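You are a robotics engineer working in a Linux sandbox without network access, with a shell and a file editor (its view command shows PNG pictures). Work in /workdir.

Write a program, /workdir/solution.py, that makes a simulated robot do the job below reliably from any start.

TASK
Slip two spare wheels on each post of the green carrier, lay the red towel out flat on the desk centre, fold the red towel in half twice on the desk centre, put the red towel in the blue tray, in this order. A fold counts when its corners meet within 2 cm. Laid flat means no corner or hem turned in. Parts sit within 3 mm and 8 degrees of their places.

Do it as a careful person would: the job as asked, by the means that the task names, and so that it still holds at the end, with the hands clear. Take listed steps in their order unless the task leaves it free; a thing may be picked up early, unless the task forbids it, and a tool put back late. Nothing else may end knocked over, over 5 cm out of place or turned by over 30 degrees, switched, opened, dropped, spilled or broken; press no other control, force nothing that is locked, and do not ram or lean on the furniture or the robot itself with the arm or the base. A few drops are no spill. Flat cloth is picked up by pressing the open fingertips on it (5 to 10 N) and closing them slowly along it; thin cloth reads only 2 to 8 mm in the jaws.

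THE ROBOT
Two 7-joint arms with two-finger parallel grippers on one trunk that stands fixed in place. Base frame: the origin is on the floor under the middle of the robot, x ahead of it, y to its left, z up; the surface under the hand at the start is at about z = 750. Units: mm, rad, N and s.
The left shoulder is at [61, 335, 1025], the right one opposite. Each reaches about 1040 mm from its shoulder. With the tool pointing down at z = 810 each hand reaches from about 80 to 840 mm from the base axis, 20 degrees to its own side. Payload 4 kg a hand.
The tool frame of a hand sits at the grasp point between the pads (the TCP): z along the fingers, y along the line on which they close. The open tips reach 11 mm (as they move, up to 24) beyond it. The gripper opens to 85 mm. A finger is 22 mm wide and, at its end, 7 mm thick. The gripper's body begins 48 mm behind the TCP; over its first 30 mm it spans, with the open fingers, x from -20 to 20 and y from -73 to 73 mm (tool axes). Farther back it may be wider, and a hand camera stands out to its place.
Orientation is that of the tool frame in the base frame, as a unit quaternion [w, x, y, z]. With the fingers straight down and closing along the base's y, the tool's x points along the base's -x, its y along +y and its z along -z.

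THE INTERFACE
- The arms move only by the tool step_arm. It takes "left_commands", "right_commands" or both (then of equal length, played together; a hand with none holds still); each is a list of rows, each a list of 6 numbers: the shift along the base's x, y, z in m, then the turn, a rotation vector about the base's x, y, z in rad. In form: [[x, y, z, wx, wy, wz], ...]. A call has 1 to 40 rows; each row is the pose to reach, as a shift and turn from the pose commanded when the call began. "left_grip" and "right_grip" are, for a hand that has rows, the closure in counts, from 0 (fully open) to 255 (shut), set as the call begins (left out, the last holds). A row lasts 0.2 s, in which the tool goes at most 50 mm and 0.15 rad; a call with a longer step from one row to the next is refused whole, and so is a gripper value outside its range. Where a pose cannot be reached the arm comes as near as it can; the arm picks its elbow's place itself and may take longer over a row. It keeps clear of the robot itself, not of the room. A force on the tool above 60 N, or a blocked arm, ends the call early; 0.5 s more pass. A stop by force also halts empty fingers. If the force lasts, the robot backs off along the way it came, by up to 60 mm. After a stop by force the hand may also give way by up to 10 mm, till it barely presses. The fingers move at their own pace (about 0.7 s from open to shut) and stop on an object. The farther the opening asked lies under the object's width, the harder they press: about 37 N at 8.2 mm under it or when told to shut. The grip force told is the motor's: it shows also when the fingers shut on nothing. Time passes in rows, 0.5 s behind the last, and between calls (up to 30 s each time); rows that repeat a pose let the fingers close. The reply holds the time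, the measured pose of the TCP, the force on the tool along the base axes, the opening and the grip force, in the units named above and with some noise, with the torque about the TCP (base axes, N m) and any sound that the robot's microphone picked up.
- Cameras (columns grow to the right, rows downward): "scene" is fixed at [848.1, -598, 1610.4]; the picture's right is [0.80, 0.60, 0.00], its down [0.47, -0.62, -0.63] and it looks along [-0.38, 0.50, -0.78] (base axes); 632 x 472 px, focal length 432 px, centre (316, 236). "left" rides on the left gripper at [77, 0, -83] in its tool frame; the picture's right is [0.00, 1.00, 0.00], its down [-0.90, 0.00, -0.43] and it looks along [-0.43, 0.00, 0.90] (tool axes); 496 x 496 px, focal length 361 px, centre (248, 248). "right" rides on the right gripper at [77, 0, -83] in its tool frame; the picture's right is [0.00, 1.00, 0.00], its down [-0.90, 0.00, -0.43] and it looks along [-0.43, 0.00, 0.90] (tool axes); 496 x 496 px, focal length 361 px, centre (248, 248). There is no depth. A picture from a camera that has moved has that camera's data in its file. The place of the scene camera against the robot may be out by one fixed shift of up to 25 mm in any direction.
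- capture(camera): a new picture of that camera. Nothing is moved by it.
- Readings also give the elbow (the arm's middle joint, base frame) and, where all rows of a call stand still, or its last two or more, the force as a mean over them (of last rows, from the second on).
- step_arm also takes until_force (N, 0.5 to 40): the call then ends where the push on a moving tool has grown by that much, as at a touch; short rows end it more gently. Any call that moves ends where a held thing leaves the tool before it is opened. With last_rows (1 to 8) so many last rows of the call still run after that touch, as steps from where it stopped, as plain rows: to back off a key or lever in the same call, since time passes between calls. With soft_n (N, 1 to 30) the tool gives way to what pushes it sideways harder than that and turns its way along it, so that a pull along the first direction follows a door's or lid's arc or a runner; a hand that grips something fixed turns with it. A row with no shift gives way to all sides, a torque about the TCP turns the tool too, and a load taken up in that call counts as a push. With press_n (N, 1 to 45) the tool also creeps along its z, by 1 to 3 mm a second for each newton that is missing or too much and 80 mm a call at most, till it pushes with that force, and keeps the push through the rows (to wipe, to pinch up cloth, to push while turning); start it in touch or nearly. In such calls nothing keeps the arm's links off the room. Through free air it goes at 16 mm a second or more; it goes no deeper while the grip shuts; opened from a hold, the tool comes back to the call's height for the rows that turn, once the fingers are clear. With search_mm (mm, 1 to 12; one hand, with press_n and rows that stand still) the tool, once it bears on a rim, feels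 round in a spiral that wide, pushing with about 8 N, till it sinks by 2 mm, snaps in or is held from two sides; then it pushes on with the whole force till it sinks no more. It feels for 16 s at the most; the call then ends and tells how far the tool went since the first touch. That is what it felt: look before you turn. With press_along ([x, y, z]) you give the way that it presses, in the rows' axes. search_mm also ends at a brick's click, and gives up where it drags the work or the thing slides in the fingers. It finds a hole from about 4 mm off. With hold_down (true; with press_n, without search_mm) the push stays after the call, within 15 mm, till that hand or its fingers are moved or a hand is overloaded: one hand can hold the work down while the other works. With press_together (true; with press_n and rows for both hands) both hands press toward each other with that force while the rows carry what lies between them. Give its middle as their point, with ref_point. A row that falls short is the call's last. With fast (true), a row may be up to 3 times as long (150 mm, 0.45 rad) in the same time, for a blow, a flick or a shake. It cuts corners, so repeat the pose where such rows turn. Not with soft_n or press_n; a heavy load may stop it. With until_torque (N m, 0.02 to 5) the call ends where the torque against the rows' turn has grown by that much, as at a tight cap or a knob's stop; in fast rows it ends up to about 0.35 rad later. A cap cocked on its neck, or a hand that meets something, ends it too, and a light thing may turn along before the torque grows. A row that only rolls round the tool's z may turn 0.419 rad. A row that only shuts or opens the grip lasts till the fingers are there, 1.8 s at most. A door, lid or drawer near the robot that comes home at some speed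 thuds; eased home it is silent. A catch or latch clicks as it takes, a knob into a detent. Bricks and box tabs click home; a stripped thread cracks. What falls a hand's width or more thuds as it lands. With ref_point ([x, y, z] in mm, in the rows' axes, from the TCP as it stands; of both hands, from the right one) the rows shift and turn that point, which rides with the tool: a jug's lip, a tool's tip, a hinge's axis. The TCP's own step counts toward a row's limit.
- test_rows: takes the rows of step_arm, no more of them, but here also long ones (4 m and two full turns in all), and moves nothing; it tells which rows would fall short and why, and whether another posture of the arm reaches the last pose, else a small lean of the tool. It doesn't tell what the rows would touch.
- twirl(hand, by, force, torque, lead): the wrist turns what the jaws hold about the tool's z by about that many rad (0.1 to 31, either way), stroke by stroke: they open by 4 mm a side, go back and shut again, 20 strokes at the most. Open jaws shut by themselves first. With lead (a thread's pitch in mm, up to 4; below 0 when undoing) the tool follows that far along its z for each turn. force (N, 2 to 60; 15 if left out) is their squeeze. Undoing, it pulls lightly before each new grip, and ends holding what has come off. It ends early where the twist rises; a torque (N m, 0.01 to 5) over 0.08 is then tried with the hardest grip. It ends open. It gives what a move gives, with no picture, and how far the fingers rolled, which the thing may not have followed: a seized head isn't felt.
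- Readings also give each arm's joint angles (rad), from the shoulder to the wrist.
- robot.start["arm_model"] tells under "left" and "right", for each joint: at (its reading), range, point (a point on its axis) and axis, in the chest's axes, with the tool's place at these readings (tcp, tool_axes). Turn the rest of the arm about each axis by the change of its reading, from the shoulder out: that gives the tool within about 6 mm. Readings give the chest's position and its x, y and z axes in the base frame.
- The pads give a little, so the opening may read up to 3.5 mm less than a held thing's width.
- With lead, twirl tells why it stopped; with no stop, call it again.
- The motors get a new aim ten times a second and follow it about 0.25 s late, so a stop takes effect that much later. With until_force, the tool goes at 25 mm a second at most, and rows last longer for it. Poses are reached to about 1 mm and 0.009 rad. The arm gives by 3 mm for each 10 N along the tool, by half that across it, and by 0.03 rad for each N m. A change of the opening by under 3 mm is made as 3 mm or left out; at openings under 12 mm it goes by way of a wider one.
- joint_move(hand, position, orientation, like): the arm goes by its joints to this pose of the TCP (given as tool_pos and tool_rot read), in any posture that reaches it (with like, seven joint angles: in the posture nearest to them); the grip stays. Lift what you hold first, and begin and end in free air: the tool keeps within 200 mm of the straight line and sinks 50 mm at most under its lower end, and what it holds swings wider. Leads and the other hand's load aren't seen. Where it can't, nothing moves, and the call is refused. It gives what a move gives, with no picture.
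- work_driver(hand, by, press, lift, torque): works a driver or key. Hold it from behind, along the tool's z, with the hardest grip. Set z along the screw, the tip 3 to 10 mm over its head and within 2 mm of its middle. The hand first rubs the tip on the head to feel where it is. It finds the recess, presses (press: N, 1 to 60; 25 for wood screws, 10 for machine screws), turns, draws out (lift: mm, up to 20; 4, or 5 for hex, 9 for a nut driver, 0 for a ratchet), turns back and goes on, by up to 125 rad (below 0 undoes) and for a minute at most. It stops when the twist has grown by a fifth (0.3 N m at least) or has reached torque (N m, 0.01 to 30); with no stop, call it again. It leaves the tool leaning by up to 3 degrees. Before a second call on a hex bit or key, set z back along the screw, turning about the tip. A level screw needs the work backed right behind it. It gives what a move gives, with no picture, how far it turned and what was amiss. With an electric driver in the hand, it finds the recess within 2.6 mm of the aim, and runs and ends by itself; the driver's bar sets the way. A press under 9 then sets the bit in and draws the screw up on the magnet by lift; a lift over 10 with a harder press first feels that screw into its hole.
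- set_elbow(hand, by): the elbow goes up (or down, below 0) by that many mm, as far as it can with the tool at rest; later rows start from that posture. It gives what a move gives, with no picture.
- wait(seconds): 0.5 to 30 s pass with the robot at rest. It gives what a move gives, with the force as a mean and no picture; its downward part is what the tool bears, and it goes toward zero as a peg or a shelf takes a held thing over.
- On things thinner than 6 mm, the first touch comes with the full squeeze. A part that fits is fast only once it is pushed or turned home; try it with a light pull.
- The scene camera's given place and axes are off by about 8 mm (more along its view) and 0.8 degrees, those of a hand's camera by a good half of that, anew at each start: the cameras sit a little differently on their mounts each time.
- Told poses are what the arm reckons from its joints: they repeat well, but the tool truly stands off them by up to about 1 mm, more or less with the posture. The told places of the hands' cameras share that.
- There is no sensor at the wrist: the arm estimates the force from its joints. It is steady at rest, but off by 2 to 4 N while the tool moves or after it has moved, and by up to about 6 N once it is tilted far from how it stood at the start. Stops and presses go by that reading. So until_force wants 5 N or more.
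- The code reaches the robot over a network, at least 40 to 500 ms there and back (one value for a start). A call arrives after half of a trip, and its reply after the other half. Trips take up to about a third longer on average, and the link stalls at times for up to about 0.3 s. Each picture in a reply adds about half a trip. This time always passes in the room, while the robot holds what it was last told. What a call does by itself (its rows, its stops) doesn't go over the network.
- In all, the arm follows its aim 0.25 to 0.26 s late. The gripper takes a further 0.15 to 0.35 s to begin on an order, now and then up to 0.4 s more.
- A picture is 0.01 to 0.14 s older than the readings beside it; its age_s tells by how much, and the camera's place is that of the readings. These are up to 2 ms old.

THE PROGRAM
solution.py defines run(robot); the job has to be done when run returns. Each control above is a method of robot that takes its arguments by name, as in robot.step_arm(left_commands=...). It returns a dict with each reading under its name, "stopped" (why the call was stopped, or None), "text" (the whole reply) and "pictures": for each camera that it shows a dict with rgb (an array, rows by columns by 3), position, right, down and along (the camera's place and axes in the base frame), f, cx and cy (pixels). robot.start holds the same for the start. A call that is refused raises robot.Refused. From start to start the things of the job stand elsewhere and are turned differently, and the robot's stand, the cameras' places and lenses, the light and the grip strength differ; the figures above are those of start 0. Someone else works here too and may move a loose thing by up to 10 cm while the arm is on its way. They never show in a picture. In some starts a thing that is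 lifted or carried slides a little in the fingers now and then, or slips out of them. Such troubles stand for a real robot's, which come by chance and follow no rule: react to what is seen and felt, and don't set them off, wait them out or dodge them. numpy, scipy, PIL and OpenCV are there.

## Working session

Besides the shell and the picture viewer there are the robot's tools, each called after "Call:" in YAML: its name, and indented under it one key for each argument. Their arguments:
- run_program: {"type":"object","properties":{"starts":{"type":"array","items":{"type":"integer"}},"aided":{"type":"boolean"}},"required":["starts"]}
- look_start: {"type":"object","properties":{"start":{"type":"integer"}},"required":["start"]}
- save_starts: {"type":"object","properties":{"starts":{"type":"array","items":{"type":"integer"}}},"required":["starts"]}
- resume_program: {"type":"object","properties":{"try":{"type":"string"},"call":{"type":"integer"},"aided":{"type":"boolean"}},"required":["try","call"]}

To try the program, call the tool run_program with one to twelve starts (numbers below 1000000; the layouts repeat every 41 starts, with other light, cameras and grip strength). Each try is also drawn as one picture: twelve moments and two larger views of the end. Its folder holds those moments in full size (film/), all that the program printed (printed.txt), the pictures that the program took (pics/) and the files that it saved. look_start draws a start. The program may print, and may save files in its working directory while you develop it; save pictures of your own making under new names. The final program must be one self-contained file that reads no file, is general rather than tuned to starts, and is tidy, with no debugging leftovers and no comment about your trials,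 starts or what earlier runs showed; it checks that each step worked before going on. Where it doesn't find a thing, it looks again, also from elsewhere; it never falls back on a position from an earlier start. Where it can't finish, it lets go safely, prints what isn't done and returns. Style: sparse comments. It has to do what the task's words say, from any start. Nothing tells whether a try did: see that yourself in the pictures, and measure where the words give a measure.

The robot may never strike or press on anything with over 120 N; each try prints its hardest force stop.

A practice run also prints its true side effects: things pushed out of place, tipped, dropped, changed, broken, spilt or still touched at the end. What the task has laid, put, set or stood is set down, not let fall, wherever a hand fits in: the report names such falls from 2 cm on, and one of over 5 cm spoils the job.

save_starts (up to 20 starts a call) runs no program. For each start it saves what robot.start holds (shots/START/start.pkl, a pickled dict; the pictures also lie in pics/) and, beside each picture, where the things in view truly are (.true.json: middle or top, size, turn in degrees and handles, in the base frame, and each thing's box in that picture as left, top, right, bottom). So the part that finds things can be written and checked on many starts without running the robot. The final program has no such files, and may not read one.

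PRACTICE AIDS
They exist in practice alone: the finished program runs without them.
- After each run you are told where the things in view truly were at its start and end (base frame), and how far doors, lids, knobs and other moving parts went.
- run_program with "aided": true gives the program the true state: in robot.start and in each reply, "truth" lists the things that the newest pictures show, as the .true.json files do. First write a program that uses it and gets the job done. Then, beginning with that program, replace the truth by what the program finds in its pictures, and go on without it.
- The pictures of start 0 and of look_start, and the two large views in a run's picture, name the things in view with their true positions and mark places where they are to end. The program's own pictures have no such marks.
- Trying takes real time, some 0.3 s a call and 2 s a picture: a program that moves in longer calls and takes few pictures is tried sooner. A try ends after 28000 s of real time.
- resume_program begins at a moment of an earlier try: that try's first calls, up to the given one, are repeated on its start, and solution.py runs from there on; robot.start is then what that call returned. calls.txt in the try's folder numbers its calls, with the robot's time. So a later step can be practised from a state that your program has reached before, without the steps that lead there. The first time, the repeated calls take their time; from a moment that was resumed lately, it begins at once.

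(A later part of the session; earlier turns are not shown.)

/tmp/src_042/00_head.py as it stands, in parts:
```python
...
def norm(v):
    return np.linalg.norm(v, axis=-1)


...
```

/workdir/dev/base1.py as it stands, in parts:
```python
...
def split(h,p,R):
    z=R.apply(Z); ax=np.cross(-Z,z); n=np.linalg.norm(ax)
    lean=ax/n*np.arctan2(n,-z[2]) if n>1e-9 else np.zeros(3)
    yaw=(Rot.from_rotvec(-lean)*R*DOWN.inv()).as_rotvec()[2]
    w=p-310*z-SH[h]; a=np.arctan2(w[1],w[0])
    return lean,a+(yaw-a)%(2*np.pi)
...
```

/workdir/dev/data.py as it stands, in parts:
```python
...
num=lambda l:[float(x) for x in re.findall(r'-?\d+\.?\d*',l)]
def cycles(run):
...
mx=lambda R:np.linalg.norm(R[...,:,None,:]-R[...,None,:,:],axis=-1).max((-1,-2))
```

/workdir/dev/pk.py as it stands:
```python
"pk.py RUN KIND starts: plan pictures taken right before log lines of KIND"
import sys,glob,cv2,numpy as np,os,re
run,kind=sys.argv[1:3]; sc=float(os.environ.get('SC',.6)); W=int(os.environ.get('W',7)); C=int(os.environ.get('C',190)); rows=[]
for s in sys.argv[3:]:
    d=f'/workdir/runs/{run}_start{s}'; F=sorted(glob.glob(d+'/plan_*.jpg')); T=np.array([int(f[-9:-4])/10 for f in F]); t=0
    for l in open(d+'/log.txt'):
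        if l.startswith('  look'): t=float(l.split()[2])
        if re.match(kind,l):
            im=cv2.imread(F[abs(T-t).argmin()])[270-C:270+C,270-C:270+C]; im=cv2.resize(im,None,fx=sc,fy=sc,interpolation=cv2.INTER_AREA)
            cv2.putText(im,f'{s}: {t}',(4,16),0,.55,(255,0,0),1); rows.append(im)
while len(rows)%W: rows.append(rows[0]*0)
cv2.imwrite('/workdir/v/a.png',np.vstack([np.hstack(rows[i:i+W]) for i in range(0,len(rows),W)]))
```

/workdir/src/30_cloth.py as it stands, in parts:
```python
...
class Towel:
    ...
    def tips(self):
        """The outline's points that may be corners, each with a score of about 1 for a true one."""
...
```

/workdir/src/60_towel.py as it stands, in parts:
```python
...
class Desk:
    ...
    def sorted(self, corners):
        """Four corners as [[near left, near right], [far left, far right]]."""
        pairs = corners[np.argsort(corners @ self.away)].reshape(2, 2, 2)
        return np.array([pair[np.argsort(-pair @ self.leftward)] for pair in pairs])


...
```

View /workdir/v/a.png

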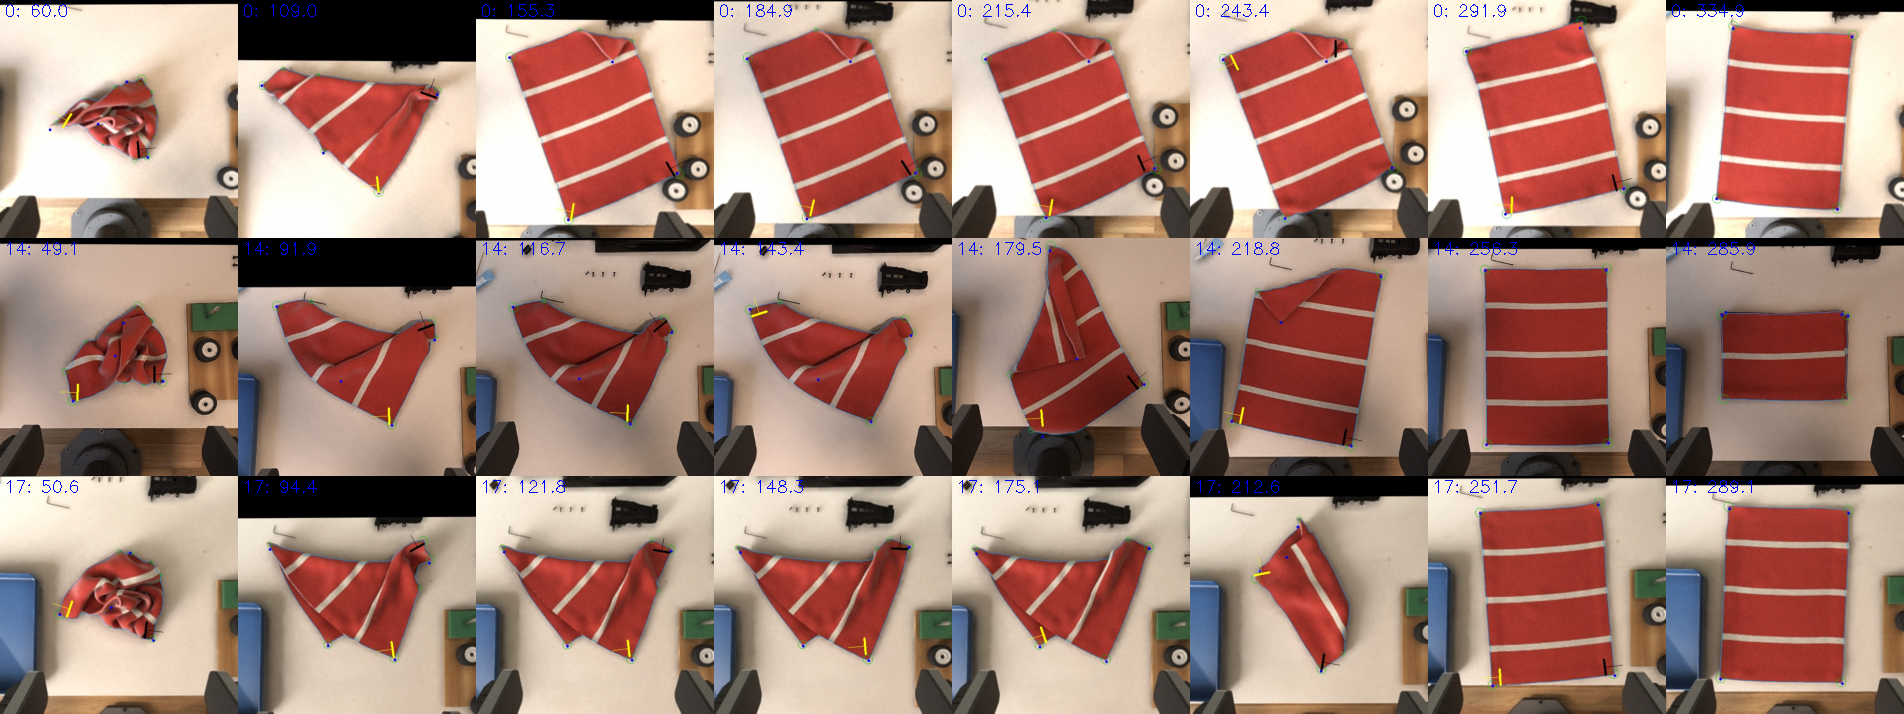

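Call:
run_program:
  starts: [19,20,21,22,23,24,25,27,28,29]
  aided: true

```text
start 19: the program ran to its end; ended at 513 s after 248 calls; force stops 0; side effects: none; picture: runs/045_start19/film.png
truly, at the start (base frame, mm): green wheel carrier middle [724.0, -284.0, 787.0], turned -63.0 degrees; white-rimmed spare wheel middle [534.0, -290.0, 768.0], turned 77.0 degrees; white-rimmed spare wheel middle [537.0, -357.0, 768.0], turned -90.0 degrees; white-rimmed spare wheel middle [615.0, -273.0, 768.0], turned -90.0 degrees; white-rimmed spare wheel middle [611.0, -394.0, 768.0], turned 167.0 degrees; red towel middle [718.0, -9.0, 769.0], its own corners [[714.0, 24.0, 753.0], [604.0, -32.0, 756.0], [787.0, -124.0, 753.0], [735.0, 128.0, 768.0]], 28% lying open; desk centre top [665.0, 10.0, 750.0], turned -90.0 degrees; pit tray top [610.0, 321.0, 754.0], turned -91.0 degrees; small plywood board middle [615.0, -315.0, 753.0], turned -90.0 degrees
truly, at the end (base frame, mm): green wheel carrier middle [724.0, -284.0, 787.0], turned -63.0 degrees; white-rimmed spare wheel middle [534.0, -290.0, 768.0], turned 77.0 degrees; white-rimmed spare wheel middle [537.0, -357.0, 768.0], turned -90.0 degrees; white-rimmed spare wheel middle [615.0, -273.0, 768.0], turned -90.0 degrees; white-rimmed spare wheel middle [611.0, -394.0, 768.0], turned 167.0 degrees; red towel middle [617.0, 326.0, 766.0], its own corners [[708.0, 383.0, 776.0], [707.0, 394.0, 757.0], [706.0, 397.0, 763.0], [711.0, 399.0, 773.0]], 27% lying open; desk centre top [665.0, 10.0, 750.0], turned -90.0 degrees; pit tray top [610.0, 321.0, 754.0], turned -91.0 degrees; blue tray middle [610.0, 321.0, 765.0], turned -91.0 degrees; small plywood board middle [615.0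, -315.0, 753.0], turned -90.0 degrees; small screwdriver middle [836.0, 364.0, 758.0], turned 7.0 degrees; 3 mm silver hex key middle [812.0, 409.0, 751.0], turned -10.0 degrees
truly, parts that move: right suspension arm turns from 0 (shut) to 22 (open) degrees: -0 at the start, -0 to -0 on the way, -0 at the end; parts scale tare button slides from 0 (shut) to 2 (open) mm: -0 at the start, -0 to -0 on the way, -0 at the end
END 512.7

start 20: the program ran to its end; ended at 571 s after 244 calls; force stops 0; side effects: none; picture: runs/045_start20/film.png
truly, at the start (base frame, mm): green wheel carrier middle [590.0, -365.0, 789.0], turned -90.0 degrees; white-rimmed spare wheel middle [437.0, -273.0, 766.0], turned 27.0 degrees; white-rimmed spare wheel middle [435.0, -361.0, 768.0], turned -163.0 degrees; white-rimmed spare wheel middle [515.0, -323.0, 768.0], turned -90.0 degrees; white-rimmed spare wheel middle [515.0, -407.0, 768.0], turned -90.0 degrees; red towel middle [555.0, -120.0, 774.0], its own corners [[547.0, -73.0, 753.0], [459.0, -168.0, 759.0], [641.0, -149.0, 753.0], [499.0, -20.0, 753.0]], 23% lying open; desk centre top [565.0, -40.0, 750.0], turned -90.0 degrees; pit tray top [506.0, 293.0, 754.0], turned -88.0 degrees; small plywood board middle [515.0, -365.0, 753.0], turned -90.0 degrees; wheel nut middle [665.0, -465.0, 780.0], turned -70.0 degrees; wheel nut middle [665.0, -510.0, 780.0], turned -120.0 degrees; hub carrier middle [668.0, -464.0, 766.0], turned -70.0 degrees; hub carrier middle [667.0, -512.0, 766.0], turned -120.0 degrees; model shock absorber middle [666.0, -565.0, 757.0], turned -90.0 degrees; shock absorber rod middle [692.0, -565.0, 757.0], slid to -0.0 (shut 0.0, open 11.0); model shock absorber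 middle [666.0, -600.0, 757.0], turned -90.0 degrees
truly, at the end (base frame, mm): green wheel carrier middle [590.0, -365.0, 789.0], turned -90.0 degrees; white-rimmed spare wheel middle [437.0, -273.0, 766.0], turned 27.0 degrees; white-rimmed spare wheel middle [435.0, -361.0, 768.0], turned -163.0 degrees; white-rimmed spare wheel middle [515.0, -323.0, 768.0], turned -90.0 degrees; white-rimmed spare wheel middle [515.0, -407.0, 768.0], turned -90.0 degrees; red towel middle [513.0, 293.0, 768.0], its own corners [[606.0, 338.0, 777.0], [604.0, 342.0, 757.0], [603.0, 349.0, 762.0], [610.0, 354.0, 769.0]], 25% lying open; desk centre top [565.0, -40.0, 750.0], turned -90.0 degrees; pit tray top [506.0, 293.0, 754.0], turned -88.0 degrees; blue tray middle [506.0, 293.0, 765.0], turned -88.0 degrees; small plywood board middle [515.0, -365.0, 753.0], turned -90.0 degrees; hub carrier middle [668.0, -464.0, 766.0], turned -70.0 degrees; hub carrier middle [667.0, -512.0, 766.0], turned -120.0 degrees; model shock absorber middle [666.0, -565.0, 757.0], turned -90.0 degrees; small screwdriver middle [735.0, 314.0, 758.0], turned 7.0 degrees; model shock absorber middle [666.0, -600.0, 757.0], turned -90.0 degrees; 3 mm silver hex key middle [712.0, 359.0, 751.0], turned -10.0 degrees
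truly, parts that move: shock absorber rod slides from 0 (shut) to 11 (open) mm: -0 at the start, -0 to -0 on the way, -0 at the end; tester knob turns from 0 (shut) to 135 (open) degrees: 45 at the start, 45 to 45 on the way, 45 at the end; right suspension arm turns from 0 (shut) to 22 (open) degrees: -0 at the start, -0 to -0 on the way, -0 at the end; pinion shaft turns from 0 (shut) to 360 (open) degrees: -0 at the start, -0 to -0 on the way, -0 at the end; crown gear turns from 0 (shut) to 360 (open) degrees: -0 at the start, -0 to -0 on the way, -0 at the end; parts scale tare button slides from 0 (shut) to 2 (open) mm: -0 at the start, -0 to -0 on the way, -0 at the end
END 570.3

start 21: the program ran to its end; ended at 1234 s after 532 calls; force stops 0; side effects: none; picture: runs/045_start21/film.png
truly, at the start (base frame, mm): green wheel carrier middle [654.0, -297.0, 788.0], turned -102.0 degrees; white-rimmed spare wheel middle [482.0, -291.0, 768.0], turned 9.0 degrees; white-rimmed spare wheel middle [486.0, -364.0, 768.0], turned -97.0 degrees; white-rimmed spare wheel middle [568.0, -303.0, 768.0], turned 5.0 degrees; white-rimmed spare wheel middle [563.0, -374.0, 768.0], turned -97.0 degrees; red towel middle [675.0, -42.0, 768.0], its own corners [[652.0, -18.0, 753.0], [592.0, -127.0, 755.0], [809.0, -86.0, 753.0], [621.0, 95.0, 753.0]], 31% lying open; desk centre top [615.0, -40.0, 750.0], turned -90.0 degrees; pit tray top [555.0, 278.0, 754.0], turned -96.0 degrees; blue tray middle [555.0, 278.0, 765.0], turned -96.0 degrees; small plywood board middle [568.0, -332.0, 753.0], turned -97.0 degrees; 3 mm silver hex key middle [762.0, 359.0, 751.0], turned -10.0 degrees; 2 mm black hex key middle [850.0, 75.0, 751.0], turned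 -102.0 degrees; white cap middle [860.0, 261.0, 758.0], turned 39.0 degrees
truly, at the end (base frame, mm): green wheel carrier middle [654.0, -297.0, 788.0], turned -102.0 degrees; white-rimmed spare wheel middle [486.0, -364.0, 768.0], turned -97.0 degrees; white-rimmed spare wheel middle [563.0, -374.0, 768.0], turned -97.0 degrees; red towel middle [600.0, -30.0, 753.0], its own corners [[798.0, -163.0, 755.0], [799.0, 106.0, 753.0], [405.0, 106.0, 753.0], [410.0, -169.0, 759.0]], 98% lying open; desk centre top [615.0, -40.0, 750.0], turned -90.0 degrees; pit tray top [555.0, 278.0, 754.0], turned -96.0 degrees; 2 mm black hex key middle [850.0, 75.0, 751.0], turned -102.0 degrees; gearbox cover middle [888.0, -182.0, 761.0], turned 176.0 degrees; black screw middle [900.0, -65.0, 752.0], turned 176.0 degrees; black screw middle [903.0, -3.0, 752.0], turned 130.0 degrees; black screw middle [900.0, -40.0, 752.0], turned 176.0 degrees; black screw middle [900.0, -17.0, 752.0], turned 176.0 degrees; right suspension arm middle [992.0, 19.0, 779.0], turned to -0.0 degrees (shut 0.0, open 22.0); small screwdriver middle [785.0, 314.0, 758.0], turned 7.0 degrees; drive shaft middle [778.0, -390.0, 753.0], turned -94.0 degrees; drive shaft middle [800.0, -390.0, 753.0], turned -84.0 degrees
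truly, parts that move: shock absorber rod slides from 0 (shut) to 11 (open) mm: -0 at the start, -0 to -0 on the way, -0 at the end; right suspension arm turns from 0 (shut) to 22 (open) degrees: -0 at the start, -0 to -0 on the way, -0 at the end; parts scale tare button slides from 0 (shut) to 2 (open) mm: -0 at the start, -0 to -0 on the way, -0 at the end
Not done: the towel does not lie flat
END 1233.8

start 22: the program ran to its end; ended at 510 s after 232 calls; force stops 0; side effects: none; picture: runs/045_start22/film.png
truly, at the start (base frame, mm): green wheel carrier middle [627.0, -230.0, 789.0], turned -79.0 degrees; white-rimmed spare wheel middle [469.0, -217.0, 768.0], turned -79.0 degrees; white-rimmed spare wheel middle [485.0, -299.0, 768.0], turned -79.0 degrees; white-rimmed spare wheel middle [546.0, -202.0, 768.0], turned -79.0 degrees; white-rimmed spare wheel middle [562.0, -285.0, 768.0], turned -79.0 degrees; red towel middle [573.0, 74.0, 770.0], its own corners [[566.0, 115.0, 753.0], [469.0, 41.0, 757.0], [680.0, -7.0, 753.0], [563.0, 213.0, 774.0]], 29% lying open; desk centre top [615.0, 60.0, 750.0], turned -90.0 degrees; pit tray top [562.0, 346.0, 754.0], turned -89.0 degrees; blue tray middle [562.0, 346.0, 765.0], turned -89.0 degrees; small plywood board middle [554.0, -243.0, 753.0], turned -79.0 degrees; wheel nut middle [715.0, -365.0, 780.0], turned -70.0 degrees; wheel nut middle [715.0, -410.0, 780.0], turned -120.0 degrees; small screwdriver middle [786.0, 414.0, 758.0], turned 7.0 degrees; hub carrier middle [718.0, -364.0, 766.0], turned -70.0 degrees; 2 mm black hex key middle [850.0, 175.0, 751.0], turned -102.0 degrees; hub carrier middle [717.0, -412.0, 766.0], turned -120.0 degrees
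truly, at the end (base frame, mm): green wheel carrier middle [627.0, -230.0, 789.0], turned -79.0 degrees; white-rimmed spare wheel middle [469.0, -217.0, 768.0], turned -79.0 degrees; white-rimmed spare wheel middle [485.0, -299.0, 768.0], turned -79.0 degrees; white-rimmed spare wheel middle [546.0, -202.0, 768.0], turned -79.0 degrees; white-rimmed spare wheel middle [562.0, -285.0, 768.0], turned -79.0 degrees; red towel middle [563.0, 347.0, 766.0], its own corners [[653.0, 424.0, 768.0], [641.0, 426.0, 764.0], [647.0, 420.0, 757.0], [650.0, 407.0, 778.0]], 27% lying open; desk centre top [615.0, 60.0, 750.0], turned -90.0 degrees; pit tray top [562.0, 346.0, 754.0], turned -89.0 degrees; blue tray middle [562.0, 346.0, 765.0], turned -89.0 degrees; small plywood board middle [554.0, -243.0, 753.0], turned -79.0 degrees
truly, parts that move: shock absorber rod slides from 0 (shut) to 11 (open) mm: -0 at the start, -0 to -0 on the way, -0 at the end; right suspension arm turns from 0 (shut) to 22 (open) degrees: -0 at the start, -0 to -0 on the way, -0 at the end; parts scale tare button slides from 0 (shut) to 2 (open) mm: -0 at the start, -0 to -0 on the way, -0 at the end
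END 509.6

start 23: the program ran to its end; ended at 466 s after 234 calls; force stops 0; side effects: none; picture: runs/045_start23/film.png
truly, at the start (base frame, mm): green wheel carrier middle [631.0, -349.0, 787.0], turned 45.0 degrees; white-rimmed spare wheel middle [412.0, -274.0, 766.0], turned 106.0 degrees; white-rimmed spare wheel middle [434.0, -351.0, 768.0], turned 68.0 degrees; white-rimmed spare wheel middle [515.0, -323.0, 768.0], turned -90.0 degrees; white-rimmed spare wheel middle [515.0, -407.0, 768.0], turned -90.0 degrees; red towel middle [553.0, 34.0, 768.0], its own corners [[533.0, 58.0, 753.0], [464.0, -45.0, 756.0], [685.0, -19.0, 753.0], [510.0, 155.0, 791.0]], 30% lying open; desk centre top [565.0, -40.0, 750.0], turned -90.0 degrees; pit tray top [502.0, 247.0, 754.0], turned -83.0 degrees; blue tray middle [502.0, 247.0, 765.0], turned -83.0 degrees; small plywood board middle [515.0, -365.0, 753.0], turned -90.0 degrees; wheel nut middle [665.0, -465.0, 780.0], turned -70.0 degrees; small screwdriver middle [735.0, 314.0, 758.0], turned 7.0 degrees; hub carrier middle [668.0, -464.0, 766.0], turned -70.0 degrees; wheel nut middle [665.0, -510.0, 780.0], turned -120.0 degrees; 2 mm black hex key middle [800.0, 75.0, 751.0], turned -102.0 degrees
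truly, at the end (base frame, mm): green wheel carrier middle [631.0, -349.0, 787.0], turned 45.0 degrees; white-rimmed spare wheel middle [412.0, -274.0, 766.0], turned 106.0 degrees; white-rimmed spare wheel middle [434.0, -351.0, 768.0], turned 68.0 degrees; white-rimmed spare wheel middle [515.0, -323.0, 768.0], turned -90.0 degrees; white-rimmed spare wheel middle [515.0, -407.0, 768.0], turned -90.0 degrees; red towel middle [509.0, 252.0, 770.0], its own corners [[584.0, 256.0, 757.0], [598.0, 309.0, 773.0], [597.0, 325.0, 759.0], [588.0, 327.0, 757.0]], 25% lying open; desk centre top [565.0, -40.0, 750.0], turned -90.0 degrees; pit tray top [501.0, 250.0, 754.0], turned -83.0 degrees; blue tray middle [501.0, 250.0, 765.0], turned -83.0 degrees; small plywood board middle [515.0, -365.0, 753.0], turned -90.0 degrees; hub carrier middle [668.0, -464.0, 766.0], turned -70.0 degrees; hub carrier middle [667.0, -512.0, 766.0], turned -120.0 degrees; model shock absorber middle [666.0, -565.0, 757.0], turned -90.0 degrees; small screwdriver middle [735.0, 314.0, 758.0], turned 7.0 degrees; model shock absorber middle [666.0, -600.0, 757.0], turned -90.0 degrees; 3 mm silver hex key middle [712.0, 359.0, 751.0], turned -10.0 degrees
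truly, parts that move: tester knob turns from 0 (shut) to 135 (open) degrees: 45 at the start, 45 to 45 on the way, 45 at the end; parts scale tare button slides from 0 (shut) to 2 (open) mm: -0 at the start, -0 to -0 on the way, -0 at the end; right suspension arm turns from 0 (shut) to 22 (open) degrees: -0 at the start, -0 to -0 on the way, -0 at the end; pinion shaft turns from 0 (shut) to 360 (open) degrees: -0 at the start, -0 to -0 on the way, -0 at the end
END 465.9

start 24: the program ran to its end; ended at 741 s after 336 calls; force stops 0; side effects: none; picture: runs/045_start24/film.png
truly, at the start (base frame, mm): green wheel carrier middle [785.0, -337.0, 787.0], turned 30.0 degrees; white-rimmed spare wheel middle [587.0, -373.0, 768.0], turned -90.0 degrees; white-rimmed spare wheel middle [597.0, -468.0, 768.0], turned 103.0 degrees; white-rimmed spare wheel middle [652.0, -369.0, 768.0], turned 86.0 degrees; white-rimmed spare wheel middle [665.0, -457.0, 768.0], turned -90.0 degrees; red towel middle [652.0, -96.0, 770.0], its own corners [[644.0, -59.0, 753.0], [544.0, -140.0, 760.0], [740.0, -139.0, 753.0], [661.0, 50.0, 753.0]], 27% lying open; pit tray top [654.0, 215.0, 754.0], turned -91.0 degrees; small plywood board middle [665.0, -415.0, 753.0], turned -90.0 degrees; wheel nut middle [815.0, -515.0, 780.0], turned -70.0 degrees; blue tray middle [654.0, 215.0, 765.0], turned -91.0 degrees; wheel nut middle [815.0, -560.0, 780.0], turned -120.0 degrees; hub carrier middle [818.0, -514.0, 766.0], turned -70.0 degrees; hub carrier middle [817.0, -562.0, 766.0], turned -120.0 degrees
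truly, at the end (base frame, mm): green wheel carrier middle [785.0, -337.0, 787.0], turned 30.0 degrees; white-rimmed spare wheel middle [587.0, -373.0, 768.0], turned -90.0 degrees; white-rimmed spare wheel middle [597.0, -468.0, 768.0], turned 103.0 degrees; white-rimmed spare wheel middle [652.0, -369.0, 768.0], turned 86.0 degrees; white-rimmed spare wheel middle [665.0, -457.0, 768.0], turned -90.0 degrees; red towel middle [657.0, 221.0, 767.0], its own corners [[756.0, 276.0, 767.0], [750.0, 275.0, 762.0], [745.0, 277.0, 757.0], [753.0, 272.0, 776.0]], 26% lying open; desk centre top [715.0, -90.0, 750.0], turned -90.0 degrees; pit tray top [654.0, 215.0, 754.0], turned -91.0 degrees; blue tray middle [654.0, 215.0, 765.0], turned -91.0 degrees; small plywood board middle [665.0, -415.0, 753.0], turned -90.0 degrees; small screwdriver middle [885.0, 264.0, 758.0], turned 7.0 degrees; 3 mm silver hex key middle [862.0, 309.0, 751.0], turned -10.0 degrees
truly, parts that move: tester switch slides from 0 (shut) to 10 (open) mm: 0 at the start, 0 to 0 on the way, 0 at the end; shock absorber rod slides from 0 (shut) to 11 (open) mm: -0 at the start, -0 to -0 on the way, -0 at the end; right suspension arm turns from 0 (shut) to 22 (open) degrees: -0 at the start, -0 to -0 on the way, -0 at the end; parts scale tare button slides from 0 (shut) to 2 (open) mm: -0 at the start, -0 to -0 on the way, -0 at the end
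END 740.8

start 25: the program ran to its end; ended at 618 s after 268 calls; force stops 0; side effects: none; picture: runs/045_start25/film.png
truly, at the start (base frame, mm): green wheel carrier middle [697.0, -248.0, 789.0], turned -93.0 degrees; white-rimmed spare wheel middle [524.0, -196.0, 768.0], turned 164.0 degrees; white-rimmed spare wheel middle [542.0, -282.0, 768.0], turned -93.0 degrees; white-rimmed spare wheel middle [624.0, -202.0, 768.0], turned -93.0 degrees; white-rimmed spare wheel middle [605.0, -334.0, 766.0], turned -97.0 degrees; red towel middle [676.0, 103.0, 771.0], its own corners [[672.0, 114.0, 753.0], [604.0, 12.0, 760.0], [767.0, 94.0, 753.0], [577.0, 206.0, 757.0]], 27% lying open; desk centre top [665.0, 60.0, 750.0], turned -90.0 degrees; pit tray top [607.0, 399.0, 754.0], turned -95.0 degrees; small plywood board middle [622.0, -244.0, 753.0], turned -93.0 degrees; wheel nut middle [765.0, -365.0, 780.0], turned -70.0 degrees; wheel nut middle [765.0, -410.0, 780.0], turned -120.0 degrees; hub carrier middle [768.0, -364.0, 766.0], turned -70.0 degrees; hub carrier middle [767.0, -412.0, 766.0], turned -120.0 degrees
truly, at the end (base frame, mm): green wheel carrier middle [697.0, -248.0, 789.0], turned -93.0 degrees; white-rimmed spare wheel middle [524.0, -196.0, 768.0], turned 164.0 degrees; white-rimmed spare wheel middle [542.0, -282.0, 768.0], turned -93.0 degrees; white-rimmed spare wheel middle [624.0, -202.0, 768.0], turned -93.0 degrees; white-rimmed spare wheel middle [605.0, -334.0, 766.0], turned -97.0 degrees; red towel middle [619.0, 398.0, 766.0], its own corners [[719.0, 453.0, 757.0], [708.0, 457.0, 777.0], [713.0, 467.0, 769.0], [704.0, 469.0, 764.0]], 27% lying open; desk centre top [665.0, 60.0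, 750.0], turned -90.0 degrees; pit tray top [607.0, 399.0, 754.0], turned -95.0 degrees; blue tray middle [607.0, 399.0, 765.0], turned -95.0 degrees; small screwdriver middle [836.0, 414.0, 758.0], turned 7.0 degrees; 3 mm silver hex key middle [812.0, 459.0, 751.0], turned -10.0 degrees; small plywood board middle [622.0, -244.0, 753.0], turned -93.0 degrees
truly, parts that move: shock absorber rod slides from 0 (shut) to 11 (open) mm: -0 at the start, -0 to -0 on the way, -0 at the end; right suspension arm turns from 0 (shut) to 22 (open) degrees: -0 at the start, -0 to -0 on the way, -0 at the end; parts scale tare button slides from 0 (shut) to 2 (open) mm: -0 at the start, -0 to -0 on the way, -0 at the end; pinion shaft turns from 0 (shut) to 360 (open) degrees: -0 at the start, -0 to -0 on the way, -0 at the end; crown gear turns from 0 (shut) to 360 (open) degrees: -0 at the start, -0 to -0 on the way, -0 at the end
END 617.3

start 27: the program ran to its end; ended at 591 s after 286 calls; force stops 0; side effects: none; picture: runs/045_start27/film.png
truly, at the start (base frame, mm): green wheel carrier middle [736.0, -272.0, 789.0], turned -92.0 degrees; white-rimmed spare wheel middle [552.0, -177.0, 766.0], turned -112.0 degrees; white-rimmed spare wheel middle [566.0, -313.0, 768.0], turned -121.0 degrees; white-rimmed spare wheel middle [662.0, -190.0, 768.0], turned 142.0 degrees; white-rimmed spare wheel middle [659.0, -311.0, 768.0], turned -92.0 degrees; red towel middle [697.0, 73.0, 769.0], its own corners [[681.0, 117.0, 753.0], [606.0, 4.0, 753.0], [801.0, -6.0, 753.0], [685.0, 216.0, 753.0]], 29% lying open; desk centre top [715.0, 60.0, 750.0], turned -90.0 degrees; pit tray top [646.0, 381.0, 754.0], turned -92.0 degrees; small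 plywood board middle [661.0, -269.0, 753.0], turned -92.0 degrees; blue tray middle [646.0, 381.0, 765.0], turned -92.0 degrees; wheel nut middle [815.0, -365.0, 780.0], turned -70.0 degrees; wheel nut middle [815.0, -410.0, 780.0], turned -120.0 degrees
truly, at the end (base frame, mm): green wheel carrier middle [736.0, -272.0, 789.0], turned -92.0 degrees; white-rimmed spare wheel middle [552.0, -177.0, 766.0], turned -113.0 degrees; white-rimmed spare wheel middle [566.0, -313.0, 768.0], turned -121.0 degrees; white-rimmed spare wheel middle [662.0, -190.0, 768.0], turned 142.0 degrees; white-rimmed spare wheel middle [659.0, -311.0, 768.0], turned -92.0 degrees; red towel middle [651.0, 377.0, 766.0], its own corners [[747.0, 425.0, 773.0], [744.0, 433.0, 757.0], [744.0, 438.0, 763.0], [750.0, 440.0, 769.0]], 26% lying open; desk centre top [715.0, 60.0, 750.0], turned -90.0 degrees; pit tray top [646.0, 381.0, 754.0], turned -92.0 degrees; blue tray middle [646.0, 381.0, 765.0], turned -92.0 degrees; small screwdriver middle [886.0, 414.0, 758.0], turned 7.0 degrees; 3 mm silver hex key middle [862.0, 459.0, 751.0], turned -10.0 degrees
truly, parts that move: shock absorber rod slides from 0 (shut) to 11 (open) mm: -0 at the start, -0 to -0 on the way, -0 at the end; tester knob turns from 0 (shut) to 135 (open) degrees: 45 at the start, 45 to 45 on the way, 45 at the end; right suspension arm turns from 0 (shut) to 22 (open) degrees: -0 at the start, -0 to -0 on the way, -0 at the end; pinion shaft turns from 0 (shut) to 360 (open) degrees: -0 at the start, -0 to -0 on the way, -0 at the end; parts scale tare button slides from 0 (shut) to 2 (open) mm: -0 at the start, -0 to -0 on the way, -0 at the end; crown gear turns from 0 (shut) to 360 (open) degrees: -0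 at the start, -0 to -0 on the way, -0 at the end
END 591.3

start 28: the program ran to its end; ended at 529 s after 250 calls; force stops 0; side effects: none; picture: runs/045_start28/film.png
truly, at the start (base frame, mm): green wheel carrier middle [601.0, -385.0, 789.0], turned -89.0 degrees; white-rimmed spare wheel middle [411.0, -388.0, 767.0], turned 115.0 degrees; white-rimmed spare wheel middle [425.0, -477.0, 766.0], turned 128.0 degrees; white-rimmed spare wheel middle [525.0, -344.0, 768.0], turned -89.0 degrees; white-rimmed spare wheel middle [527.0, -428.0, 768.0], turned -89.0 degrees; red towel middle [568.0, -112.0, 772.0], its own corners [[572.0, -92.0, 753.0], [467.0, -153.0, 759.0], [642.0, -171.0, 767.0], [528.0, 20.0, 753.0]], 25% lying open; desk centre top [565.0, -90.0, 750.0], turned -90.0 degrees; pit tray top [497.0, 285.0, 754.0], turned -93.0 degrees; small plywood board middle [526.0, -386.0, 753.0], turned -89.0 degrees; wheel nut middle [665.0, -515.0, 780.0], turned -70.0 degrees; wheel nut middle [665.0, -560.0, 780.0], turned -120.0 degrees; hub carrier middle [668.0, -514.0, 766.0], turned -70.0 degrees; hub carrier middle [667.0, -561.0, 766.0], turned -120.0 degrees; drive shaft middle [728.0, -440.0, 753.0], turned -94.0 degrees; drive shaft middle [750.0, -440.0, 753.0], turned -84.0 degrees; model shock absorber middle [667.0, -615.0, 757.0], turned -90.0 degrees
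truly, at the end (base frame, mm): green wheel carrier middle [601.0, -385.0, 789.0], turned -89.0 degrees; white-rimmed spare wheel middle [411.0, -388.0, 767.0], turned 115.0 degrees; white-rimmed spare wheel middle [425.0, -477.0, 766.0], turned 128.0 degrees; white-rimmed spare wheel middle [525.0, -344.0, 768.0], turned -89.0 degrees; white-rimmed spare wheel middle [527.0, -428.0, 768.0], turned -89.0 degrees; red towel middle [508.0, 280.0, 766.0], its own corners [[599.0, 327.0, 774.0], [603.0, 338.0, 757.0], [600.0, 343.0, 764.0], [604.0, 346.0, 771.0]], 26% lying open; desk centre top [565.0, -90.0, 750.0], turned -90.0 degrees; pit tray top [497.0, 285.0, 754.0], turned -93.0 degrees; blue tray middle [497.0, 285.0, 765.0], turned -93.0 degrees; small plywood board middle [526.0, -386.0, 753.0], turned -89.0 degrees; hub carrier middle [668.0, -514.0, 766.0], turned -70.0 degrees; hub carrier middle [667.0, -561.0, 766.0], turned -120.0 degrees; small screwdriver middle [735.0, 264.0, 758.0], turned 7.0 degrees; model shock absorber middle [667.0, -615.0, 757.0], turned -90.0 degrees; 3 mm silver hex key middle [712.0, 309.0, 751.0], turned -10.0 degrees; model shock absorber middle [667.0, -650.0, 757.0], turned -90.0 degrees
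truly, parts that move: tester knob turns from 0 (shut) to 135 (open) degrees: 45 at the start, 45 to 45 on the way, 45 at the end; right suspension arm turns from 0 (shut) to 22 (open) degrees: -0 at the start, -0 to -0 on the way, -0 at the end; parts scale tare button slides from 0 (shut) to 2 (open) mm: -0 at the start, -0 to -0 on the way, -0 at the end
END 528.9

start 29: the program ran to its end; ended at 436 s after 196 calls; force stops 0; side effects: none; picture: runs/045_start29/film.png
truly, at the start (base frame, mm): green wheel carrier middle [725.0, -370.0, 786.0], turned -99.0 degrees; white-rimmed spare wheel middle [530.0, -364.0, 768.0], turned -89.0 degrees; white-rimmed spare wheel middle [500.0, -484.0, 767.0], turned -26.0 degrees; white-rimmed spare wheel middle [608.0, -362.0, 768.0], turned -89.0 degrees; white-rimmed spare wheel middle [612.0, -462.0, 768.0], turned -166.0 degrees; red towel middle [598.0, -48.0, 775.0], its own corners [[601.0, -25.0, 752.0], [511.0, -121.0, 753.0], [688.0, -95.0, 753.0], [540.0, 55.0, 764.0]], 23% lying open; desk centre top [665.0, -90.0, 750.0], turned -90.0 degrees; pit tray top [610.0, 263.0, 754.0], turned -89.0 degrees; small plywood board middle [609.0, -404.0, 753.0], turned -89.0 degrees; wheel nut middle [765.0, -515.0, 780.0], turned -70.0 degrees; wheel nut middle [765.0, -560.0, 780.0], turned -120.0 degrees; hub carrier middle [768.0, -514.0, 766.0], turned -70.0 degrees; hub carrier middle [767.0, -562.0, 766.0], turned -120.0 degrees; model shock absorber middle [766.0, -615.0, 757.0], turned -90.0 degrees; model shock absorber middle [766.0, -650.0, 757.0], turned -90.0 degrees; shock absorber rod middle [792.0, -615.0, 757.0], slid to -0.0 (shut 0.0, open 11.0)
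truly, at the end (base frame, mm): green wheel carrier middle [725.0, -370.0, 786.0], turned -99.0 degrees; white-rimmed spare wheel middle [530.0, -364.0, 768.0], turned -89.0 degrees; white-rimmed spare wheel middle [500.0, -484.0, 767.0], turned -26.0 degrees; white-rimmed spare wheel middle [608.0, -362.0, 768.0], turned -89.0 degrees; white-rimmed spare wheel middle [612.0, -462.0, 768.0], turned -166.0 degrees; red towel middle [620.0, 263.0, 766.0], its own corners [[715.0, 321.0, 757.0], [714.0, 312.0, 777.0], [717.0, 328.0, 771.0], [709.0, 328.0, 766.0]], 26% lying open; desk centre top [665.0, -90.0, 750.0], turned -90.0 degrees; pit tray top [610.0, 263.0, 754.0], turned -89.0 degrees; blue tray middle [610.0, 263.0, 765.0], turned -89.0 degrees; small plywood board middle [609.0, -404.0, 753.0], turned -89.0 degrees; small screwdriver middle [835.0, 264.0, 758.0], turned 7.0 degrees; 3 mm silver hex key middle [812.0, 309.0, 751.0], turned -10.0 degrees; parts scale tare button middle [779.0, 495.0, 769.0], slid to -0.0 (shut 0.0, open 2.0)
truly, parts that move: shock absorber rod slides from 0 (shut) to 11 (open) mm: -0 at the start, -0 to -0 on the way, -0 at the end; right suspension arm turns from 0 (shut) to 22 (open) degrees: -0 at the start, -0 to -0 on the way, -0 at the end; parts scale tare button slides from 0 (shut) to 2 (open) mm: -0 at the start, -0 to -0 on the way, -0 at the end
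END 435.8
```

```bash
cd /workdir; python dev/sum.py 045 19 20 21 22 23 24 25 27 28 29 | grep -v SHORT | sed 's/seen-true.*dims/dims/;' | cut -c1-150; cat > dev/pin.py <<'EOF'
from data import *
rows=[]
for f in sorted(glob.glob('/workdir/runs/04[35]_*/log.txt')):
    ch=None
    for l in open(f):
        if l.startswith('  look'):
            t=ast.literal_eval(l[l.index('['):])
            if t: C=np.array(t[0][0],float)
        if l.startswith('choose'): ch={h:num(x) for h,x in re.findall(r"'(left|right)': (.*?)(?=, 'r|$)",l)}
        elif l.startswith('pinch ') and ch: tips={h:num(x) for h,x in re.findall(r"'(left|right)': (.*?)(?=, 'r|$)",l)}
        elif l.startswith('pinched') and ch:
            for h,j in re.findall(r"'(left|right)': ([\d.]+)",l):
                p=np.array(ch[h][:2]); k=np.linalg.norm(C[:,:2]-p,axis=1).argmin(); s=np.radians(ch[h][2]); d=(C[k,:2]-p)@np.array([[np.cos(s),-np.sin(s)],[np.sin(s),np.cos(s)]])
                rows.append((f.split('/')[3][:3]+f.split('start')[1][:-8],h[0],len(ch),ch[h][2],ch[h][3],*d,C[k,2],tips[h][4],float(j)))
            ch=None
for h in 'lr':
    print(h,{t:(sum(r[4]==t and r[1]==h and r[-1]<1.2 for r in rows),sum(r[4]==t and r[1]==h for r in rows)) for t in sorted({r[4] for r in rows})})
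for r in rows:
    if r[-1]<1.2: print(r[:3],np.round(r[3:]).astype(int))
EOF
cd dev; python pin.py
```

```text
== 19 
   verdict 56
  rounds 2
   f1 L [-11, 12] R [9, 15] jaws 4 4 dims [184, 185, 280, 289]
   seco MAX 18 jaws 8 6 dims [199, 202, 133, 143]
   stow MAX 29 jaws 18 [[0, 0], [-16, 22], [0, 20], [-18, 23]] z [7, 35, 28, 7] dims [193, 199, 138, 126]
   verdict True
   verdict 62
  rounds 3
   f1 L [-4, 10] R [7, 13] jaws 4 4 dims [188, 186, 280, 285]
   seco MAX 16 jaws 7 7 dims [192, 196, 131, 146]
   stow MAX 16 jaws 16 [[0, 0], [1, -11], [4, 5], [-1, 3]] z [7, 26, 23, 13] dims [192, 193, 134, 143]
   verdict True 
== 20 
   verdict 56
  rounds 2
   f1 L [-5, 12] R [5, 8] jaws 4 4 dims [186, 188, 281, 283]
   seco MAX 15 jaws 9 7 dims [195, 198, 136, 145]
   stow MAX 8 jaws 17 [[0, 0], [-1, -1], [4, 4], [-4, 4]] z [7, 27, 17, 12] dims [196, 202, 136, 122]
   verdict True
   verdict 56
  rounds 3
   f1 L [-4, 5] R [1, 12] jaws 3 5 dims [185, 184, 277, 277]
   seco MAX 15 jaws 11 8 dims [198, 198, 135, 144]
   stow MAX 16 jaws 18 [[0, 0], [2, -4], [6, 12], [-1, 7]] z [7, 27, 19, 12] dims [194, 190, 137, 127]
   verdict True 
== 21 
   verdict 56
  rounds 2
   f1 L [-6, 11] R [4, 9] jaws 6 5 dims [187, 187, 281, 280]
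   seco MAX 15 jaws 9 7 dims [198, 203, 136, 146]
   stow MAX 19 jaws 19 [[0, 0], [-6, 4], [-3, 19], [-11, 16]] z [7, 25, 18, 13] dims [188, 196, 134, 146]
   verdict True
   verdict 56 
  rounds 24 unfinished
== 22 
   verdict 62
  rounds 2
   f1 L [-9, 12] R [5, 14] jaws 5 4 dims [187, 185, 280, 286]
   seco MAX 16 jaws 10 8 dims [195, 198, 134, 143]
   stow MAX 24 jaws 16 [[0, 0], [-12, 4], [-5, 15], [-17, 17]] z [7, 28, 19, 14] dims [198, 202, 138, 145]
   verdict True
   verdict 62
  rounds 2
   f1 L [-3, 10] R [-4, 14] jaws 4 4 dims [194, 197, 280, 287]
   seco MAX 17 jaws 11 8 dims [187, 183, 138, 145]
   stow MAX 21 jaws 17 [[0, 0], [3, -13], [6, 4], [-6, 6]] z [7, 28, 18, 14] dims [202, 173, 136, 143]
   stow MAX 21 jaws 17 [[0, 0], [3, -13], [6, 4], [-6, 6]] z [7, 28, 18, 14] dims [203, 188, 134, 144]
   verdict True 
== 23 
   verdict 56
  rounds 5
   f1 L [-29, 9] R [-19, 16] jaws 4 3 dims [206, 198, 282, 274]
   verdict False
   verdict 62
  rounds 2
   f1 L [-3, 10] R [3, 12] jaws 4 4 dims [186, 185, 281, 283]
   seco MAX 32 jaws 9 8 dims [196, 199, 134, 144]
   stow MAX 71 jaws 18 [[0, 0], [14, 53], [13, 69], [4, 71]] z [7, 23, 9, 7] dims [185, 203, 141, 134]
   verdict True 
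== 24 
   verdict 56
  rounds 2
   f1 L [3, 11] R [8, 12] jaws 4 4 dims [188, 185, 280, 284]
   seco MAX 17 jaws 9 6 dims [198, 195, 136, 146]
   stow MAX 12 jaws 16 [[0, 0], [3, 4], [10, 7], [4, 5]] z [7, 27, 20, 14] dims [193, 200, 135, 126]
   verdict True
   verdict 62
  rounds 9
   f1 L [-4, 8] R [0, 11] jaws 4 4 dims [193, 199, 283, 282]
   seco MAX 16 jaws 9 8 dims [183, 187, 139, 147]
   stow MAX 11 jaws 20 [[0, 0], [8, -5], [11, -1], [5, -2]] z [7, 26, 17, 12] dims [200, 181, 136, 122]
   verdict True 
== 25 
   verdict 56
  rounds 4
   f1 L [-6, 10] R [-3, 15] jaws 5 5 dims [191, 197, 282, 285]
   seco MAX 19 jaws 6 8 dims [192, 189, 136, 142]
   stow MAX 23 jaws 16 [[0, 0], [15, -17], [21, -2], [7, 4]] z [7, 26, 17, 15] dims [170, 210, 136, 140]
   stow MAX 23 jaws 16 [[0, 0], [15, -17], [21, -2], [7, 4]] z [7, 26, 17, 15] dims [183, 208, 130, 141]
   verdict False
   verdict 62
  rounds 2
   f1 L [-11, 14] R [7, 12] jaws 4 4 dims [188, 186, 281, 287]
   seco MAX 16 jaws 6 8 dims [196, 199, 133, 145]
   stow MAX 22 jaws 16 [[0, 0], [-11, 4], [-6, 14], [-15, 16]] z [7, 27, 19, 14] dims [199, 200, 141, 146]
   verdict True 
== 27 
   verdict 56
  rounds 2
   f1 L [-4, 10] R [6, 13] jaws 5 4 dims [187, 187, 281, 285]
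   seco MAX 13 jaws 6 8 dims [198, 199, 135, 147]
   stow MAX 19 jaws 18 [[0, 0], [1, -12], [1, 3], [-5, 6]] z [7, 26, 20, 15] dims [197, 209, 138, 145]
   verdict True
   verdict 56
  rounds 5
   f1 L [1, 9] R [3, 16] jaws 4 4 dims [187, 185, 280, 284]
   seco MAX 16 jaws 7 10 dims [197, 195, 133, 146]
   stow MAX 15 jaws 18 [[0, 0], [3, -8], [6, 7], [0, 5]] z [7, 23, 19, 13] dims [195, 193, 139, 151]
   verdict True 
== 28 
   verdict 62
  rounds 3
   f1 L [-2, 11] R [8, 17] jaws 4 4 dims [195, 202, 280, 287]
   seco MAX 12 jaws 10 6 dims [196, 196, 131, 140]
   verdict False
   verdict 56
  rounds 3
   f1 L [-4, 9] R [2, 10] jaws 4 4 dims [187, 186, 281, 283]
   seco MAX 18 jaws 8 7 dims [189, 196, 134, 146]
   stow MAX 20 jaws 18 [[0, 0], [-4, -11], [1, 8], [-3, 5]] z [7, 24, 21, 14] dims [188, 191, 134, 144]
   verdict True 
== 29 
   verdict 62
  rounds 2
   f1 L [-4, 9] R [6, 13] jaws 4 5 dims [185, 187, 280, 284]
   second_fold False jaws 8 5
   verdict False
   verdict 56
  rounds 2
   f1 L [-6, 12] R [5, 10] jaws 4 4 dims [185, 187, 279, 281]
   seco MAX 19 jaws 9 7 dims [197, 198, 135, 145]
   stow MAX 17 jaws 17 [[0, 0], [-1, -9], [2, 7], [-6, 7]] z [7, 27, 21, 16] dims [191, 205, 139, 145]
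   verdict True 
l {-60.0: (0, 2), -50.0: (2, 4), -40.0: (0, 5), -30.0: (0, 3), -20.0: (0, 27), -10.0: (0, 14), 0.0: (4, 104), 10.0: (0, 8), 20.0: (3, 4)}
r {-60.0: (2, 4), -50.0: (0, 2), -40.0: (0, 6), -30.0: (0, 11), -20.0: (0, 28), -10.0: (1, 11), 0.0: (4, 79), 10.0: (1, 15), 20.0: (0, 4)}
('0430', 'l', 2) [ 81   0   6  20 753 753   0]
('0430', 'r', 2) [-59   0   7 -16 762 767   0]
('0430', 'r', 2) [-57   0  11 -21 762 760   0]
('0430', 'r', 2) [-68   0  23 -23 760 754   1]
('04312', 'l', 2) [122   0  16 -20 753 757   0]
('04314', 'l', 2) [ 92   0  -6  21 755 754   0]
('04314', 'l', 2) [ 89   0  -7  25 753 754   0]
('04316', 'l', 2) [-32 -50  15  -4 768 761   0]
('04317', 'l', 2) [ 97  20  -3  24 754 757   0]
('04317', 'l', 2) [ 97  20  -5  28 754 757   0]
('04317', 'l', 2) [ 95  20  -6  34 754 756   0]
('0437', 'r', 2) [-91  10  27  19 753 759   0]
('0437', 'l', 2) [-40 -50  21  -2 763 761   0]
('0439', 'r', 2) [-97   0   6 -21 757 757   0]
('04521', 'r', 2) [-53 -10  11 -24 753 756   0]
('04524', 'r', 2) [ 39 -60  15   1 770 763   0]
('04524', 'r', 2) [ 42 -60  24   0 767 763   0]
```

```bash
cd /workdir/dev; python - <<'EOF' 2>/dev/null
from data import *
I=lambda a:np.round(a[1:]).astype(int).tolist()
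S=[c for c in cycles('045') if 'second_fold' in c]
for c in S:
    print(c['start'],c['second_fold_tag'],'pre',I(c['second_fold']),'%.0f'%mx(c['second_fold']),c['second_fold_z'],*(['d',I(c['stow']-c['second_fold']),'%.0f'%mx(c['stow']),c['stow_jaws']] if 'stow' in c else []))
P=np.array([c['second_fold'] for c in S if mx(c['second_fold'])<25]); print(P.mean(0).ravel(),P.std(0).ravel())
EOF
cd ..; grep -h "placed\|shape" runs/045_start21/log.txt | tail -6 | cut -c1-150; grep -h "tray\|carrier" runs/045_start21/log.txt | head -3 | cut -c1-200; grep -h "stop" runs/045_start23/log.txt | cut -c1-100; grep -h "shape 18" runs/045_start28/log.txt;  grep -h "pressed" runs/045_*/log.txt | cut -c1-60 | tr '\n' ' '
```

```text
19 56 pre [[-14, 3], [-2, 7], [-12, 13]] 18 [ 3. 28. 21. 13.] d [[-2, 18], [2, 13], [-7, 9]] 29 [17.5]
19 62 pre [[1, -5], [5, 10], [-2, 11]] 16 [ 3. 23. 19.  9.] d [[-1, -6], [-1, -5], [1, -8]] 16 [15.8]
20 56 pre [[-1, -2], [2, 13], [-4, 12]] 15 [ 3. 28. 14.  9.] d [[0, 1], [2, -9], [0, -8]] 8 [16.8]
20 56 pre [[1, -9], [5, 5], [-2, 5]] 15 [ 3. 21. 16.  8.] d [[1, 5], [2, 6], [2, 2]] 16 [18.4]
21 56 pre [[0, 0], [1, 15], [-5, 12]] 15 [ 3. 30. 17. 10.] d [[-6, 3], [-6, 4], [-8, 3]] 19 [18.9]
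22 62 pre [[-7, 1], [-1, 11], [-9, 13]] 16 [ 3. 26. 16.  9.] d [[-4, 4], [-2, 4], [-6, 6]] 24 [15.6]
22 62 pre [[1, -7], [5, 5], [-4, 10]] 17 [ 3. 23. 14. 10.] d [[0, -6], [2, -2], [-2, -3]] 21 [16.8]
23 62 pre [[0, -22], [8, 4], [-2, 10]] 32 [ 3. 30. 21. 11.] d [[17, 74], [9, 64], [10, 61]] 71 [18.0]
24 56 pre [[-2, -1], [6, 14], [3, 11]] 17 [ 3. 29. 15.  9.] d [[5, 5], [4, -7], [1, -6]] 12 [16.5]
24 62 pre [[2, -5], [5, 10], [-1, 8]] 16 [ 3. 24. 12.  8.] d [[6, 0], [6, -11], [6, -10]] 11 [20.1]
25 56 pre [[1, -9], [7, 5], [-4, 10]] 19 [ 4. 27. 12. 11.] d [[16, -7], [14, -6], [10, -5]] 23 [16.0]
25 62 pre [[-9, 6], [-3, 15], [-8, 14]] 16 [ 3. 26. 15.  9.] d [[-2, -2], [-3, -1], [-7, 2]] 22 [16.0]
27 56 pre [[-1, -2], [1, 10], [-4, 11]] 13 [ 3. 28. 16. 10.] d [[3, -10], [0, -7], [-2, -5]] 19 [18.4]
27 56 pre [[3, -6], [5, 9], [0, 10]] 16 [ 3. 23. 14.  8.] d [[1, -2], [0, -2], [-1, -5]] 15 [18.0]
28 62 pre [[1, 0], [8, 6], [-1, 12]] 12 [ 3. 30. 14.  8.]
28 56 pre [[-7, -6], [-1, 11], [-4, 10]] 18 [ 3. 23. 15.  9.] d [[3, -5], [2, -3], [1, -5]] 20 [18.0]
29 56 pre [[-3, -7], [2, 11], [-5, 11]] 19 [ 3. 28. 19. 10.] d [[3, -2], [-1, -4], [-2, -4]] 17 [17.3]
[ 0.  0. -2. -3.  3. 10. -4. 11.] [0. 0. 5. 4. 3. 3. 3. 2.]
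shape 3 [265.4  277.87 397.69 400.53] 3.24 108857.0
placed [  -8.39  136.82   -6.4  -141.04] [ 392.14  135.86  391.12 -129.55] 55.30
shape 3 [266.11 279.56 397.41 400.54] 4.05 108649.0
placed [  -7.19  137.77   -4.24 -141.78] [ 393.35  137.26  392.95 -128.85] 55.92
shape 3 [265.41 277.5  397.47 399.46] 3.33 108504.0
placed [  -7.27  137.74   -4.86 -139.75] [ 392.2   137.47  392.43 -127.94] 56.91
carrier ((0, 0), ([ 654.16, -295.83,  764.08]), ([0.01, 0.02, 1.  ]), 78.63) [ 653.68 -296.72  764.  ]
tray (([556.22, 279.97]), ([-0.99,  0.1 ])) desk 0.18 [614.04 -29.72 750.  ]
tray (([556.19, 279.69]), ([-0.99,  0.1 ])) desk 0.18 [614.04 -29.72 750.  ]
  stop 72.0 stopped in row 6 (left hand): the force on the tool changed by as much as was asked; the
  stop 111.2 stopped in row 4 (right hand): the force on the tool changed by as much as was asked; t
  stop 148.8 stopped in row 4 (left hand): the force on the tool changed by as much as was asked; th
  stop 185.1 stopped in row 7 (right hand): the force on the tool changed by as much as was asked; t
  stop 223.3 stopped in row 12 (left hand): the force on the tool changed by as much as was asked; t
  stop 297.4 stopped in row 14 (left hand): the force on the tool changed by as much as was asked; t
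  stop 336.0 stopped in row 11 (left hand): the force on the tool changed by as much as was asked; t
  stop 428.1 stopped in row 6 (left hand): the force on the tool changed by as much as was asked; th
  stop 451.4 stopped in row 4 (left hand): the force on the tool changed by as much as was asked; th
shape 18 [130.62 140.21 195.98 196.01] 7.32 27479.0
shape 18 [134.24 146.31 188.53 196.02] 5.36 27182.0
pressed [678.64 335.2  772.  ] 17.2 pressed [677.74 331.4  770.1 ] 15.8 pressed [570.65 313.8  775.9 ] 16.8 pressed [572.5  313.15 775.6 ] 18.4 pressed [625.65 290.34 773.8 ] 18.5 pressed [627.69 354.25 771.1 ] 15.6 pressed [623.  355.3 773.2] 16.8 pressed [565.45 267.4  772.6 ] 17.6 pressed [725.4 230.7 773.9] 16.5 pressed [717.04 225.9  775.7 ] 19.5 pressed [670.65 408.75 770.9 ] 16.0 pressed [674.64 403.59 770.3 ] 15.6 pressed [714.5  396.99 777.2 ] 18.4 pressed [713.55 396.15 771.6 ] 17.6 pressed [561.65 297.85 770.3 ] 17.6 pressed [679.35 282.55 772.9 ] 17.3 
```

```bash
cd /workdir; W=8 SC=.74 C=160 python dev/pk.py 045 "stow" 19 20 21 22 23 24 25 27 | head; cp v/a.png v/b.png;  W=8 SC=.6 C=198 python dev/pk.py 045 "first_fold|second_fold" 23 28; python - <<'EOF'
import cv2,numpy as np
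a,b=cv2.imread('/workdir/v/b.png'),cv2.imread('/workdir/v/a.png'); w=min(a.shape[1],b.shape[1]); cv2.imwrite('/workdir/v/a.png',np.vstack([a[:,:w],b[:,:w]]))
EOF
```

```text
(no output)
```

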